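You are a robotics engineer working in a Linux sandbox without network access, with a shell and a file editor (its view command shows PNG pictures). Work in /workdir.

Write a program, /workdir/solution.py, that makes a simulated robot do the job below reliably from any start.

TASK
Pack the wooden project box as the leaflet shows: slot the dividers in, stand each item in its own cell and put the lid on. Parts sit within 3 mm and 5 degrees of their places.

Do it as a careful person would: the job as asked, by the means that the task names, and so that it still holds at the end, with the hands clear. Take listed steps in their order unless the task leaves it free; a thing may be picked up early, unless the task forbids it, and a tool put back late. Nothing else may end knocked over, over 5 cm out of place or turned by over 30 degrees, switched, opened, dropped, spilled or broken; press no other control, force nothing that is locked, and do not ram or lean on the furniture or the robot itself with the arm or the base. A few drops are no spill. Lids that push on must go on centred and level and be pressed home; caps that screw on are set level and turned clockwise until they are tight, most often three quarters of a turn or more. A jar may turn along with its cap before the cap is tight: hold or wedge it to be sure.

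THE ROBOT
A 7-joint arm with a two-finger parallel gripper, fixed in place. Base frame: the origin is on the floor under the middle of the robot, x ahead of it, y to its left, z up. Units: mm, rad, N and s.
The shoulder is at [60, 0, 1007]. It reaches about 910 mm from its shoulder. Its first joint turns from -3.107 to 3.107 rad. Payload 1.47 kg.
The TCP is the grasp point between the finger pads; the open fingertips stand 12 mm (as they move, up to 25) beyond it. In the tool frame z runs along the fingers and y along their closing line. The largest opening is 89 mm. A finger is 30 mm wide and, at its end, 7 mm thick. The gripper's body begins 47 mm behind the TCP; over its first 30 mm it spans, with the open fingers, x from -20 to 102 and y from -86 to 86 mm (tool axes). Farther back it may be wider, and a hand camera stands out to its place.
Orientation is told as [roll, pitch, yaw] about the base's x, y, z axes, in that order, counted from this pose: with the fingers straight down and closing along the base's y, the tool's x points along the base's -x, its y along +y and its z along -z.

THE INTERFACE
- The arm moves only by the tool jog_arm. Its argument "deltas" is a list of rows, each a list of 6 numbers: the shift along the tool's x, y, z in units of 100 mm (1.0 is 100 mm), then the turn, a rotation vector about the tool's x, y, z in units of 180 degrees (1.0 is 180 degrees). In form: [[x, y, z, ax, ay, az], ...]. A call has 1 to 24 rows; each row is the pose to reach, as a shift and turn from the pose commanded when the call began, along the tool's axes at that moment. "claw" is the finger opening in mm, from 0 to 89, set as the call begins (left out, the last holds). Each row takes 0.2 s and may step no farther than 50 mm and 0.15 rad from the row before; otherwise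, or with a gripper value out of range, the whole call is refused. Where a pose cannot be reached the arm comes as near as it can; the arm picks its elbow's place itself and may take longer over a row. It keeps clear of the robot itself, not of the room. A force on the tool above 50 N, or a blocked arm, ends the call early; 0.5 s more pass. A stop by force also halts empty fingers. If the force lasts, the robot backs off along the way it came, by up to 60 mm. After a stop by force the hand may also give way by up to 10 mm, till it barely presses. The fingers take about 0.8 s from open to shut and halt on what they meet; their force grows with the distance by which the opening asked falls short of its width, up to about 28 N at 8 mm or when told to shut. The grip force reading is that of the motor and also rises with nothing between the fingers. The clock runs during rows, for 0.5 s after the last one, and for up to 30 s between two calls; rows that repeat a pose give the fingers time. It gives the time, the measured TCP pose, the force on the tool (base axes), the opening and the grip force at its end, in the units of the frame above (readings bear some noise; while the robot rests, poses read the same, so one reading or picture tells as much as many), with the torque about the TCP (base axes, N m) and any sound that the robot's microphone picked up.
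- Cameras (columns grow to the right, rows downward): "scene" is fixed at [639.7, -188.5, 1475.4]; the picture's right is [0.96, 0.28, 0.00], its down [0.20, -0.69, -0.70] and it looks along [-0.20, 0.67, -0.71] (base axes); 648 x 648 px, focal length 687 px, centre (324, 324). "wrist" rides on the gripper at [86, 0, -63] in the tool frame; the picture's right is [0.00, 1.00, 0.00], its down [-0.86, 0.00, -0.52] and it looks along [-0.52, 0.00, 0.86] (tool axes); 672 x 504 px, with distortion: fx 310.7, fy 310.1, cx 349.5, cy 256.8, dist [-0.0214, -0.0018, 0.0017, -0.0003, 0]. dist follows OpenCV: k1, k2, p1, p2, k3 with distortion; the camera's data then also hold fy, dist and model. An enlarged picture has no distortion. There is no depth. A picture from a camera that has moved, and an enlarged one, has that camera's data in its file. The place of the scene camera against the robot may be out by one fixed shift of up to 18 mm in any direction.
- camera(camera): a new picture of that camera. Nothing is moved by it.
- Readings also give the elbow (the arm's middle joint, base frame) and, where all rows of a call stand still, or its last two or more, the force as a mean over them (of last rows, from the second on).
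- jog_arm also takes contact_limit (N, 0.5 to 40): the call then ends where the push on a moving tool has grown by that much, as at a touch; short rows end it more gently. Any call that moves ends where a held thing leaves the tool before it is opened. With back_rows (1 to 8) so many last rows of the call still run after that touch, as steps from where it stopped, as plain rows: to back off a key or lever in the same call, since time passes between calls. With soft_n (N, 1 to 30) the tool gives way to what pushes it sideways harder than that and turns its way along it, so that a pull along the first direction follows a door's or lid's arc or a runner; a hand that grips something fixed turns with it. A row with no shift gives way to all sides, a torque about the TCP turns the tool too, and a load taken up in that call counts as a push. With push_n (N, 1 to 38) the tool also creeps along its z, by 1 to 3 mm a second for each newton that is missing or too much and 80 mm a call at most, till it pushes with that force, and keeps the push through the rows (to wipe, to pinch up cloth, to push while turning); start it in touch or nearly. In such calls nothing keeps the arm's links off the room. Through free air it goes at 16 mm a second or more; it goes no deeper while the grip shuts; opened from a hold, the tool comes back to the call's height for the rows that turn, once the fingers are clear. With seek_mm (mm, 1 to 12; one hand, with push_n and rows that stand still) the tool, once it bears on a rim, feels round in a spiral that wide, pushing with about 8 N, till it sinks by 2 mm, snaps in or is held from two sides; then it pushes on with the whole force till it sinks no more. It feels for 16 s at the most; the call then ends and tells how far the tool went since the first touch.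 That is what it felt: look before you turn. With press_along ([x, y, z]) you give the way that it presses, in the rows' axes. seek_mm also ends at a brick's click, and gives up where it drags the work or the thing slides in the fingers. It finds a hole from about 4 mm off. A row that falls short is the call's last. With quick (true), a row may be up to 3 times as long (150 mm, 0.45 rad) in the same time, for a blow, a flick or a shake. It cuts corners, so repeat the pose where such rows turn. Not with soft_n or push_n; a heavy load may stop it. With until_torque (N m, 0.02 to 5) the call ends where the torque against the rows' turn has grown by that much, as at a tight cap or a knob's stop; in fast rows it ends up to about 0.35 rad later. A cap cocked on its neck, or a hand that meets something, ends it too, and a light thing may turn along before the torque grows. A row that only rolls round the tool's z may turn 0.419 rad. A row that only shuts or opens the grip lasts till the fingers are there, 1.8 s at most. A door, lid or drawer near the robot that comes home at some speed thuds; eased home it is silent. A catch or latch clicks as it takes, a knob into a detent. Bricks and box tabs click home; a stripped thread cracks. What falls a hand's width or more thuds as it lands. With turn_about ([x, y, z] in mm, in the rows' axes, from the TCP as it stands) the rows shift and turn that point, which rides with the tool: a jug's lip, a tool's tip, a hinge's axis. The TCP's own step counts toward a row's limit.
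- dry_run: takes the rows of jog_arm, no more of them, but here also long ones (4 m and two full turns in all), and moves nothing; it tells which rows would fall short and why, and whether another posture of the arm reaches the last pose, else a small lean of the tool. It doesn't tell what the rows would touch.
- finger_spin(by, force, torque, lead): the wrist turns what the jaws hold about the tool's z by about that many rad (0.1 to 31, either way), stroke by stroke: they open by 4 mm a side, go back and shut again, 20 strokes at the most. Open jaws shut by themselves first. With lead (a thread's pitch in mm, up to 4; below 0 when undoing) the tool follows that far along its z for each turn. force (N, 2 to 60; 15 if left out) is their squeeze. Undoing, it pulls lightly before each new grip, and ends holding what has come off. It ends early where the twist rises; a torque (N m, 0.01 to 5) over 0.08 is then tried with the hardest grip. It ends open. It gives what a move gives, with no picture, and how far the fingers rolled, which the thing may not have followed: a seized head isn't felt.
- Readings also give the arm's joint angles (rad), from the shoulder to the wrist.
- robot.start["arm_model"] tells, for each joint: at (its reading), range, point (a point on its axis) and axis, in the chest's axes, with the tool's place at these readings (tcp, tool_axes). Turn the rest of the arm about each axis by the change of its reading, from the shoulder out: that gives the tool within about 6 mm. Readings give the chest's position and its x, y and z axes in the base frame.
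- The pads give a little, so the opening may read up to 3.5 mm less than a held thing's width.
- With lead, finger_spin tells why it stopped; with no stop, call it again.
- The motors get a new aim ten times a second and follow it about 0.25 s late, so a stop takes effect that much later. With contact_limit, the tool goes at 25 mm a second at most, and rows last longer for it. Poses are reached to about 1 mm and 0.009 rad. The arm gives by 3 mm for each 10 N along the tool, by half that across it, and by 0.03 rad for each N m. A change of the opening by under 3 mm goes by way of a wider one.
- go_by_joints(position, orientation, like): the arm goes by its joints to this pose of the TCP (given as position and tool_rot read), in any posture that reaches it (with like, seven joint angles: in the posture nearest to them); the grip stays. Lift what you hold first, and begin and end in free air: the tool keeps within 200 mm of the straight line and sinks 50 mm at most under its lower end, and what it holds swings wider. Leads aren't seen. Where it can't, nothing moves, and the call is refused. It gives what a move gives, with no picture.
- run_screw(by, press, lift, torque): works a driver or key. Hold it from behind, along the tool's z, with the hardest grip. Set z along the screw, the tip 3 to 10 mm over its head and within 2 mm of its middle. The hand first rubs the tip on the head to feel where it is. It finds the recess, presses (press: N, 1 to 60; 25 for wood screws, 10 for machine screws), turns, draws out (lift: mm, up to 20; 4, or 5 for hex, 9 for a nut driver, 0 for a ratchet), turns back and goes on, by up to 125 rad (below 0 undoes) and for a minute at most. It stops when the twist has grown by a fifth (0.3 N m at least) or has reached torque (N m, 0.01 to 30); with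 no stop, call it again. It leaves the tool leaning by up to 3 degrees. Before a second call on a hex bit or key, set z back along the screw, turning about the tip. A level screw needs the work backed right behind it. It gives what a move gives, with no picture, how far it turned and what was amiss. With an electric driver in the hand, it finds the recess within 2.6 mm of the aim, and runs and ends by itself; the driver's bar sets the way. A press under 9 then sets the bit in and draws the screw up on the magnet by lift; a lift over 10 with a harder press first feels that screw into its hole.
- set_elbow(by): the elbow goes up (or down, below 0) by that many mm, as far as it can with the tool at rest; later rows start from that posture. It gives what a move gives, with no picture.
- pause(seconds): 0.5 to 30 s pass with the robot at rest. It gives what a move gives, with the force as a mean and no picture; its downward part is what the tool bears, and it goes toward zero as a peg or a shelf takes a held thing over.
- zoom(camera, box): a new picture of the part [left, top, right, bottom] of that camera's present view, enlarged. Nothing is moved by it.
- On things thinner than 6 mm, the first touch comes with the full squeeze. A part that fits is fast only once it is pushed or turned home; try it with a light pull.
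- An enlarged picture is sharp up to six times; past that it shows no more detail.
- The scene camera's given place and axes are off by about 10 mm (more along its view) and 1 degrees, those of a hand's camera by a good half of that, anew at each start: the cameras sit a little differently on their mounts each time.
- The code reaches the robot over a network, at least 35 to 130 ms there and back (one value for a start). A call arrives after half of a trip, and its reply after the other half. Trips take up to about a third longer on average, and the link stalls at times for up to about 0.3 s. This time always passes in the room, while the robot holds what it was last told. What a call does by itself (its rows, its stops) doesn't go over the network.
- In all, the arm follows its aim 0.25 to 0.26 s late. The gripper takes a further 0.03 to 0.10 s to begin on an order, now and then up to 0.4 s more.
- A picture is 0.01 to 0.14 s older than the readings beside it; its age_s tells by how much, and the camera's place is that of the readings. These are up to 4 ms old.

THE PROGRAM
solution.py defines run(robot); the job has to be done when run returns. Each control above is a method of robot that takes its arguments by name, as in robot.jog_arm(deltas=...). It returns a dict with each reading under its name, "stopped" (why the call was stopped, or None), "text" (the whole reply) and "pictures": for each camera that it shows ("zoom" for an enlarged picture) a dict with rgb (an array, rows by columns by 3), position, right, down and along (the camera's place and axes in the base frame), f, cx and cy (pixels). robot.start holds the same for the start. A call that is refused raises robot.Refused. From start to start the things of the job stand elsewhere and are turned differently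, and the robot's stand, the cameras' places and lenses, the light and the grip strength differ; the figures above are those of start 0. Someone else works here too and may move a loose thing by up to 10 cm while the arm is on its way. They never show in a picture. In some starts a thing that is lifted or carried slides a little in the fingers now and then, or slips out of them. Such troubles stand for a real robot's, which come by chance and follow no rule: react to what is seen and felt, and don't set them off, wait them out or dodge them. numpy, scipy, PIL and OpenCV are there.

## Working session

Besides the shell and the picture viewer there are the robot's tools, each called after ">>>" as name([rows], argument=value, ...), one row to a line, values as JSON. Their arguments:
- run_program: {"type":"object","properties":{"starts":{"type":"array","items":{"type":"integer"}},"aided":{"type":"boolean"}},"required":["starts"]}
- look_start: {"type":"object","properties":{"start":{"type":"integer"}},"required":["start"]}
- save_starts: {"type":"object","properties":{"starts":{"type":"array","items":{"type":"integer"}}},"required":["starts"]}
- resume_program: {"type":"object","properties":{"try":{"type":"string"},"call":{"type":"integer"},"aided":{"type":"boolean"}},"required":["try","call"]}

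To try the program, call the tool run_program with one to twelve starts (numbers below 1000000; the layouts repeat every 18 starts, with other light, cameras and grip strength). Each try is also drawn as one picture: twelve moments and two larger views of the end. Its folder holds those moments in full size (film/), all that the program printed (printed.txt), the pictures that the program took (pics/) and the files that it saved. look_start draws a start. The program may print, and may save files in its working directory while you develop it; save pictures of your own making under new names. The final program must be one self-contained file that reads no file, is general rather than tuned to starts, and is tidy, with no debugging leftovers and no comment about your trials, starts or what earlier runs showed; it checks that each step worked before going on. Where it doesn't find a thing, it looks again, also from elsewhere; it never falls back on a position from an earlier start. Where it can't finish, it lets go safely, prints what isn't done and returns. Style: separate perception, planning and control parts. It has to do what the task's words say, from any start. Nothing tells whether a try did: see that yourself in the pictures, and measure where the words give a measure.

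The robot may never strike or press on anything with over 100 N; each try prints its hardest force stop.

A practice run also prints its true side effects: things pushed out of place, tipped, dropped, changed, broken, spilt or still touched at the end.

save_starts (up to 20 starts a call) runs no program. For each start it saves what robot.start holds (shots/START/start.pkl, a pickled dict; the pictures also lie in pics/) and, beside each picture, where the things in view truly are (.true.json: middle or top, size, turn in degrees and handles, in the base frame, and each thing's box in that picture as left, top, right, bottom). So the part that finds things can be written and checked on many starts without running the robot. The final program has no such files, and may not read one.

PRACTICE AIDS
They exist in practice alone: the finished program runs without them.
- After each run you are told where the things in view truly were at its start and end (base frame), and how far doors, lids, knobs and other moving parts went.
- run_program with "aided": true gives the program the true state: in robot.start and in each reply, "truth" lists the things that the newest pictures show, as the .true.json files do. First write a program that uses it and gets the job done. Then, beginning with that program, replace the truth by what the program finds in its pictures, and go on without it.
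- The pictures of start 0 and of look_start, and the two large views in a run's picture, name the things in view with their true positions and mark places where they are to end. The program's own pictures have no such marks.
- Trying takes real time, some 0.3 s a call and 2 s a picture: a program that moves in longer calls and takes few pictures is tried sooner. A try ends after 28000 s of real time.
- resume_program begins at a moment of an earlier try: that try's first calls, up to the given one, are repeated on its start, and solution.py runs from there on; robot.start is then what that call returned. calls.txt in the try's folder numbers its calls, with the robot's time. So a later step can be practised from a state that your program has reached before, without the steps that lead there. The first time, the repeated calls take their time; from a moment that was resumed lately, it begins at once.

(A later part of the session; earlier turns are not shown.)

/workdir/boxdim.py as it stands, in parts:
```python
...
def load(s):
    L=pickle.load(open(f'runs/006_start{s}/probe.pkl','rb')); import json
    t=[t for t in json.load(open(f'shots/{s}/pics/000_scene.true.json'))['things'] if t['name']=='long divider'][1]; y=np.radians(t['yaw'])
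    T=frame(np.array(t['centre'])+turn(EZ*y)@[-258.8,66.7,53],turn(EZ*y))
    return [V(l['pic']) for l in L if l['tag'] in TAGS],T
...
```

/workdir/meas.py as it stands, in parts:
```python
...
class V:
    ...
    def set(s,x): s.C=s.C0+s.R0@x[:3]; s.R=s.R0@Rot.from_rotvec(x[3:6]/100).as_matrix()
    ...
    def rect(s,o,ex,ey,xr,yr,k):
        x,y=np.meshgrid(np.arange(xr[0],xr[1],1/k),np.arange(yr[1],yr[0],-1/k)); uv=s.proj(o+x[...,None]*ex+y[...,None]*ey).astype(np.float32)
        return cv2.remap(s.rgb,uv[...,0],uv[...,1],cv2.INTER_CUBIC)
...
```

View /workdir/v/a.png

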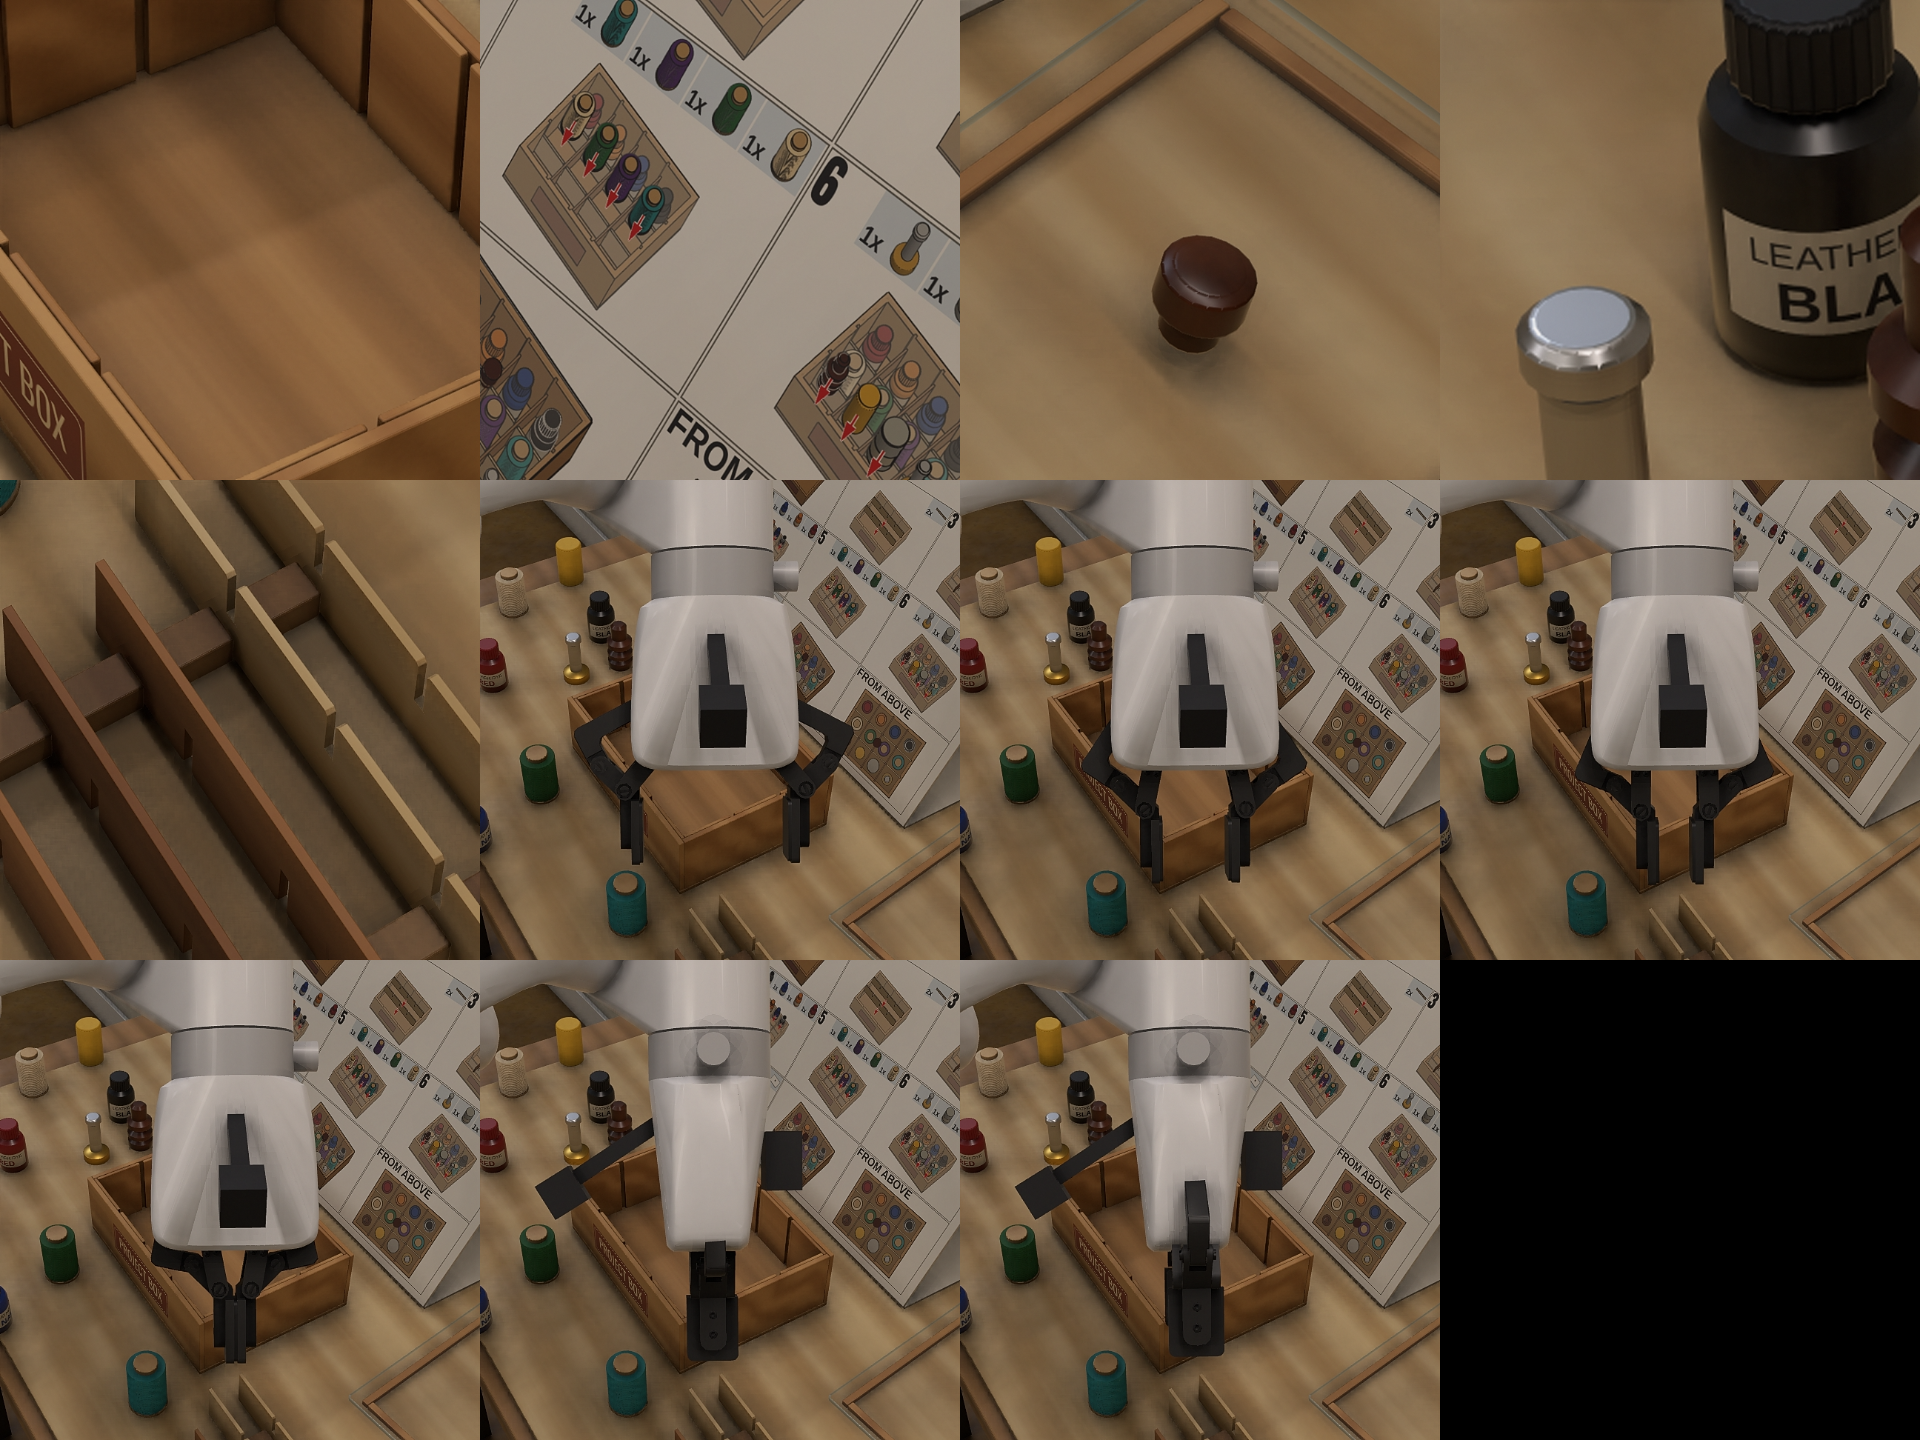

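```bash
cd /workdir && ls runs/00[345]_start0; for d in 004 005; do echo == $d; grep -v pause runs/${d}_start0/log.txt | cut -c1-62 | tail -62; done
```

```text
runs/003_start0:
calls.txt
film
film.png
pics
printed.txt
probe1.pkl
solution.py

runs/004_start0:
calls.txt
film
film.png
log.txt
pics
printed.txt
probe.pkl
solution.py

runs/005_start0:
calls.txt
film
film.png
log.txt
pics
printed.txt
probe.pkl
solution.py
== 004
jog 159.8 [ 1.3 -0.9 -0.6] [0. 0. 0.] [-1.072, -1.625, 1.496, 
jog 161.2 [ 0.1 -1.3 -0.4] [-1.  1. -3.] [-1.075, -1.614, 1.48
jog 163.9 [-0.7 -1.2 18.9] [-3.  3. -3.] [-1.07, -1.621, 1.513
time_s: 163.9
position: [389.3, 298.8, 773.9]
tool_rot: [0.0, 0.004, 0.782]
force: [-0.1, -0.4, -0.3]
torque: [0.01, 0.01, 0.0]
opening: 30.0
grasp_force: 0.1
joint angles: [-1.07, -1.621, 1.513, 2.217, 1.574, 1.649, 2.21
elbow: [-36.3, 280.1, 998.0]
joints allow a turn about the tool's z of: [0.698, -5.236]
chest position: [0.0, 0.0, 1007.1]
chest axes: [[1.0, 0.0, 0.0], [0.0, 1.0, 0.0], [0.0, 0.0, 1.0]
stopped in row 10: the force on the tool changed by as much as
jog 166.7 [0.  0.2 0. ] [ 1. -1. -0.] [-1.07, -1.621, 1.513, 2
jog 168.2 [1.  0.3 0.5] [0. 0. 0.] [-1.073, -1.618, 1.511, 2.2
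jog 169.8 [1.  0.3 0. ] [0. 0. 0.] [-1.073, -1.618, 1.511, 2.2
jog 171.4 [ 1.   0.3 -0.5] [0. 0. 0.] [-1.073, -1.618, 1.511, 
jog 172.4 [0.7 1.1 0.1] [ 1. -1. -0.] [-1.073, -1.611, 1.499, 
jog 173.8 [ 0.5 -0.1  0.1] [ 6. -4. -3.] [-1.072, -1.606, 1.49
jog 176.7 [ 0.5  0.  18.3] [ 6. -4. -1.] [-1.068, -1.611, 1.52
time_s: 176.7
position: [390.5, 300.0, 773.3]
tool_rot: [0.002, -0.007, 0.784]
force: [-0.2, 1.2, -0.3]
torque: [0.0, 0.03, 0.01]
opening: 40.0
grasp_force: 0.2
joint angles: [-1.068, -1.611, 1.52, 2.218, 1.578, 1.632, 2.21
elbow: [-37.4, 282.6, 998.7]
joints allow a turn about the tool's z of: [0.698, -5.236]
chest position: [0.0, 0.0, 1007.1]
chest axes: [[1.0, 0.0, 0.0], [0.0, 1.0, 0.0], [0.0, 0.0, 1.0]
stopped in row 11: the force on the tool changed by as much as
jog 179.4 [-0.1  0.   0. ] [0. 0. 0.] [-1.068, -1.611, 1.52, 2
jog 181.0 [-0.5  1.1 -0.7] [0. 0. 0.] [-1.066, -1.611, 1.52, 2
jog 182.7 [-0.5  1.1 -1.2] [0. 0. 0.] [-1.066, -1.611, 1.52, 2
jog 184.2 [-0.5  1.1 -1.7] [0. 0. 0.] [-1.066, -1.611, 1.52, 2
jog 185.2 [-0.5  0.7 -0.6] [ 0. -0. -2.] [-1.066, -1.602, 1.50
jog 186.6 [-0.2  1.7 -0.4] [ 4.  4. -1.] [-1.075, -1.592, 1.49
jog 189.8 [-0.3 -0.2 16.9] [ 1.  1. -1.] [-1.07, -1.6, 1.527, 
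time_s: 189.8
position: [389.7, 299.8, 771.9]
tool_rot: [0.001, 0.0, 0.784]
force: [0.7, -0.9, -0.1]
torque: [-0.02, -0.04, 0.01]
opening: 49.9
grasp_force: 0.4
joint angles: [-1.07, -1.6, 1.527, 2.213, 1.569, 1.625, 2.215]
elbow: [-33.9, 281.3, 999.4]
joints allow a turn about the tool's z of: [0.698, -5.236]
chest position: [0.0, 0.0, 1007.1]
chest axes: [[1.0, 0.0, 0.0], [0.0, 1.0, 0.0], [0.0, 0.0, 1.0]
stopped in row 13: the force on the tool changed by as much as
jog 192.6 [ 0.1  0.9 -0.2] [0. 0. 0.] [-1.07, -1.6, 1.527, 2.2
jog 194.1 [ 0.1  0.4 -0.3] [0. 0. 0.] [-1.07, -1.599, 1.527, 2
jog 195.7 [ 0.1  0.4 -0.8] [0. 0. 0.] [-1.07, -1.599, 1.527, 2
jog 197.3 [ 1.1  0.6 -0.2] [0. 0. 0.] [-1.073, -1.597, 1.525, 
jog 198.3 [ 1.4  0.6 -1. ] [0. 0. 0.] [-1.075, -1.592, 1.515, 
jog 199.7 [-1.1 -0.5 -0.4] [0. 0. 0.] [-1.145, -1.463, 1.248, 
== 005
jog 31.0 [-0.5  0.8  0.4] [ 1. -3.  1.] [0.222, 0.592, 0.504, 
view [484. 435. 928.] [ 0.71  0.51  0.    1.47  0.27  1.19 -1.
jog 33.4 [ 1.6  1.  -1.1] [ 5.  2. -0.] [0.375, 0.557, 0.442, 
view [478. 435. 928.] [ 0.81  0.31  0.    1.84 -0.01  0.75  0.
jog 38.2 [-0.  -0.1 -0.5] [-0.  3.  1.] [0.672, 0.314, 0.148, 
view [478. 441. 928.] [ 0.9   0.52  0.    1.45 -0.27  1.21  1.
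jog 43.0 [-0.8  0.6 -0.3] [-3. -1. -1.] [1.004, 0.527, -0.131,
jog 47.8 [-0.4  0.7  1. ] [ 1.  4. -2.] [0.646, 0.552, 0.204, 
jog 50.5 [-0.5  0.2 -0.1] [ 1.  4. -2.] [0.646, 0.552, 0.202, 
jog 51.6 [-0.3  0.1  0. ] [ 1.  4. -2.] [0.646, 0.552, 0.202, 
jog 52.6 [-0.1 -0.1  0. ] [ 1.  4. -2.] [0.646, 0.552, 0.202, 
jog 53.7 [ 0.1  0.8 -0.1] [ 1.  4. -2.] [0.648, 0.553, 0.202, 
jog 54.8 [ 0.3  0.5 -0.1] [ 1.  4. -2.] [0.648, 0.553, 0.202, 
jog 55.9 [ 0.6  0.3 -0.1] [ 1.  4. -2.] [0.648, 0.553, 0.202, 
jog 57.0 [ 0.4  1.1 -0.1] [ 1.  4. -2.] [0.649, 0.555, 0.204, 
jog 58.1 [0.6 0.7 0. ] [ 1.  4. -2.] [0.649, 0.555, 0.204, 1.5
jog 59.2 [-0.2  0.3  0. ] [ 1.  4. -2.] [0.649, 0.552, 0.204, 
jog 60.3 [ 0.1  0.1 -0.1] [ 1.  4. -2.] [0.649, 0.553, 0.204, 
jog 61.5 [-0.1 -0.2 -0.3] [ 1.  4. -2.] [0.649, 0.555, 0.204, 
jog 62.5 [-0.8  0.1 -0.2] [ 1.  4. -2.] [0.649, 0.555, 0.204, 
jog 63.6 [-0.6  0.  -0.9] [ 1.  4. -2.] [0.649, 0.559, 0.202, 
jog 64.8 [-1.   1.  -0.7] [ 1.  4. -2.] [0.651, 0.562, 0.202, 
jog 65.8 [-0.8  0.9 -0.8] [ 1.  4. -2.] [0.651, 0.565, 0.202, 
jog 66.9 [-0.5 -0.5 -0.1] [ 1.  4. -2.] [0.649, 0.564, 0.202, 
jog 68.0 [-0.2 -0.2 -0.2] [ 1.  4. -2.] [0.649, 0.567, 0.202, 
jog 69.1 [-0.5 -0.1 -0.2] [ 1.  4. -2.] [0.649, 0.569, 0.201, 
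jog 70.2 [ 0.1  0.  -0.2] [ 0.  3. -2.] [0.649, 0.572, 0.201, 
jog 71.3 [-0.1  0.1 -0.5] [ 1.  4. -2.] [0.649, 0.576, 0.201, 
jog 72.4 [-0.6  1.  -0.4] [-0.  3. -4.] [0.651, 0.578, 0.201, 
jog 73.5 [-0.5  0.9 -0.4] [1. 4. 3.] [0.649, 0.578, 0.202, 1.5
jog 74.6 [-0.5  0.9 -0.5] [1. 4. 1.] [0.651, 0.578, 0.202, 1.5
jog 75.7 [-0.2 -0.1 -0.1] [ 1.  4. -1.] [0.649, 0.576, 0.202, 
jog 76.8 [-0.1  0.1  0.9] [ 1.  4. -3.] [0.649, 0.574, 0.202, 
jog 77.9 [-0.1  0.   0.8] [ 1.  4. -5.] [0.649, 0.574, 0.202, 
jog 79.0 [-0.1  0.   0.8] [1. 4. 2.] [0.648, 0.574, 0.204, 1.5
jog 80.0 [ 0.  -0.1 -0.3] [1. 4. 0.] [0.648, 0.576, 0.204, 1.5
jog 81.1 [-0.2 -0.1  0.9] [ 1.  4. -2.] [0.648, 0.574, 0.204, 
jog 82.2 [-0.2 -0.2  0.8] [-0.  3. -4.] [0.648, 0.574, 0.204, 
updown
jog 83.3 [ 0.2 -0.8  1.5] [ 2.  2. -4.] [0.644, 0.548, 0.208, 
jog 86.1 [ 0.6 -1.1  0.1] [ 1.  4. -4.] [0.646, 0.574, 0.204, 
jog 87.1 [ 0.4 -0.3 -1.1] [ 2.  2. -4.] [0.644, 0.553, 0.209, 
jog 89.9 [0.3 0.9 0. ] [-0.  3. -4.] [0.681, 0.576, 0.162, 1.5
jog 91.0 [0.5 2.  0.2] [ 1.  4. -4.] [0.681, 0.555, 0.168, 1.5
jog 93.8 [0.3 0.4 0.4] [ 1.  4. -4.] [0.679, 0.574, 0.164, 1.5
jog 94.8 [1.4 0.4 1.2] [ 2.  2. -4.] [0.677, 0.552, 0.168, 1.5
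jog 97.5 [-0.5  0.7  0.7] [ 1.  4. -4.] [0.679, 0.572, 0.166, 
jog 98.5 [-2.4  0.8  0.3] [ 1.  1. -4.] [0.679, 0.545, 0.171, 
jog 101.3 [0.9 0.3 0.2] [ 1.  4. -4.] [0.675, 0.576, 0.168, 1.
jog 102.3 [1.8 0.  1.3] [ 2.  2. -4.] [0.674, 0.552, 0.171, 1.
jog 105.1 [-0.7 -0.6  0.2] [ 1.  4. -4.] [0.675, 0.571, 0.169,
far
jog 107.3 [-0.9  0.2  0.3] [-2. -0.  0.] [0.864, 0.7, 0.393, 1
jog 108.7 [-0.4  0.   0.7] [-0. -0. -2.] [0.782, 0.365, 0.459,
jog 111.1 [ 2.2 -1.4 -0.3] [-1. -1. -2.] [0.66, 0.576, 0.185, 
jog 113.5 [ 0.9 -0.6  0.9] [ 2.  0. -2.] [0.848, 0.702, 0.412,
jog 114.9 [ 0.8 -3.8 -3.5] [ 2. -2. -4.] [0.756, 0.361, 0.48, 
jog 117.4 [ 1.5 -1.1  0.3] [-1.  1. -2.] [0.644, 0.576, 0.206,
jog 119.8 [1.9 0.9 1.6] [-0. -0.  2.] [0.84, 0.712, 0.429, 1.2
jog 121.2 [ 0.8  2.3 -0.1] [ 2.  0. -2.] [0.749, 0.38, 0.499, 
jog 123.6 [ 0.8 -0.9 -1.4] [-1.  1.  0.] [0.634, 0.579, 0.222,
jog 125.0 [-0.8 -0.4 -1.2] [-1. -1.  2.] [0.632, 0.49, 0.239, 
```

```bash
cd /workdir && df -h . | tail -1; ls runs/006_start3/pics | head -5; cat runs/006_start3/pics/001*.json | head -c 700; echo; python3 - <<'E'
import json
for s in range(18):
    T=json.load(open(f'shots/{s}/pics/000_scene.true.json'))['things']
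    print(s,[(t['name'][:9],t['tilt'],t['foot_top_z']) for t in T if t['tilt'] or t['foot_top_z'][0] not in (749,740)], sum(t['foot_top_z'][0]==740 for t in T))
E
cat > data.py <<'E'
import pickle,json,numpy as np
MOUNTS={3:[-5.29,-0.07,1.97,-0.82,0.64,0.26],6:[-3.31,-4.47,1.61,-0.09,0.02,0.47],8:[-2.65,-0.98,-0.78,0.51,-0.73,-0.04],10:[-3.39,-3.18,-5.35,0.24,-0.02,-0.4],13:[3.6,-3.7,-1.5,0.33,1.2,0.25],17:[6.17,-1.44,-8.07,0.62,0.25,-0.35]}
def truth(s): return json.load(open(f'/workdir/shots/{s%18}/pics/000_scene.true.json'))['things']
def boxpose(s):
    t=[t for t in truth(s) if t['name']=='long divider'][1]; y=np.radians(t['yaw']); c,n=np.cos(y),np.sin(y)
    T=np.eye(4); T[:3,:3]=[[c,-n,0],[n,c,0],[0,0,1]]; T[:3,3]=np.array(t['centre'])+T[:3,:3]@[-258.8,66.7,-13]; return T
def probe(s): return pickle.load(open(f'/workdir/runs/006_start{s}/probe.pkl','rb'))
def start(s): return pickle.load(open(f'/workdir/shots/{s}/start.pkl','rb'))
E
cat > k.py <<'E'
from meas import *
from data import *
out=[]
for s in (3,6,8,10,13,17):
    L=probe(s); T=boxpose(s); v=V(L[0]['pic']); v.set(np.array(MOUNTS[s])); a=np.radians(35)
    o=T[:3,3]+T[:3,:3]@[0,143,-5]; ey=T[:3,1]*np.sin(a)+Z*np.cos(a)
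    w=V(start(s)['pictures']['scene'])
    for u in (v,w):
        im=u.rect(o,T[:3,0],ey,(-320,220),(-20,380),.85)
        for x in range(-300,220,50): cv2.line(im,(int((x+320)*.85),0),(int((x+320)*.85),8),(0,255,0))
        for y in range(0,380,50): cv2.line(im,(0,int((380-y)*.85)),(8,int((380-y)*.85)),(0,255,0))
        out.append(im)
cv2.imwrite('v/a.png',np.vstack([np.hstack(out[i:i+4]) for i in range(0,len(out),4)])[...,::-1])
E
python3 k.py
```

```text
/dev/vda        252G  1.9G   80G   3% /
000_scene.json
000_scene.png
000_wrist.json
000_wrist.png
005_zoom.json

0 [] 1
1 [] 2
2 [] 2
3 [('small dye', 92, [731.0, 780.0])] 1
4 [] 3
5 [] 1
6 [('waxed thr', 91, [736.0, 778.0])] 1
7 [] 3
8 [] 2
9 [] 1
10 [('small dye', 92, [731.0, 780.0])] 1
11 [] 1
12 [] 1
13 [] 2
14 [] 2
15 [] 3
16 [] 1
17 [('beeswax s', 90, [738.0, 774.0])] 1cat: 'runs/006_start3/pics/001*.json': No such file or directory
```

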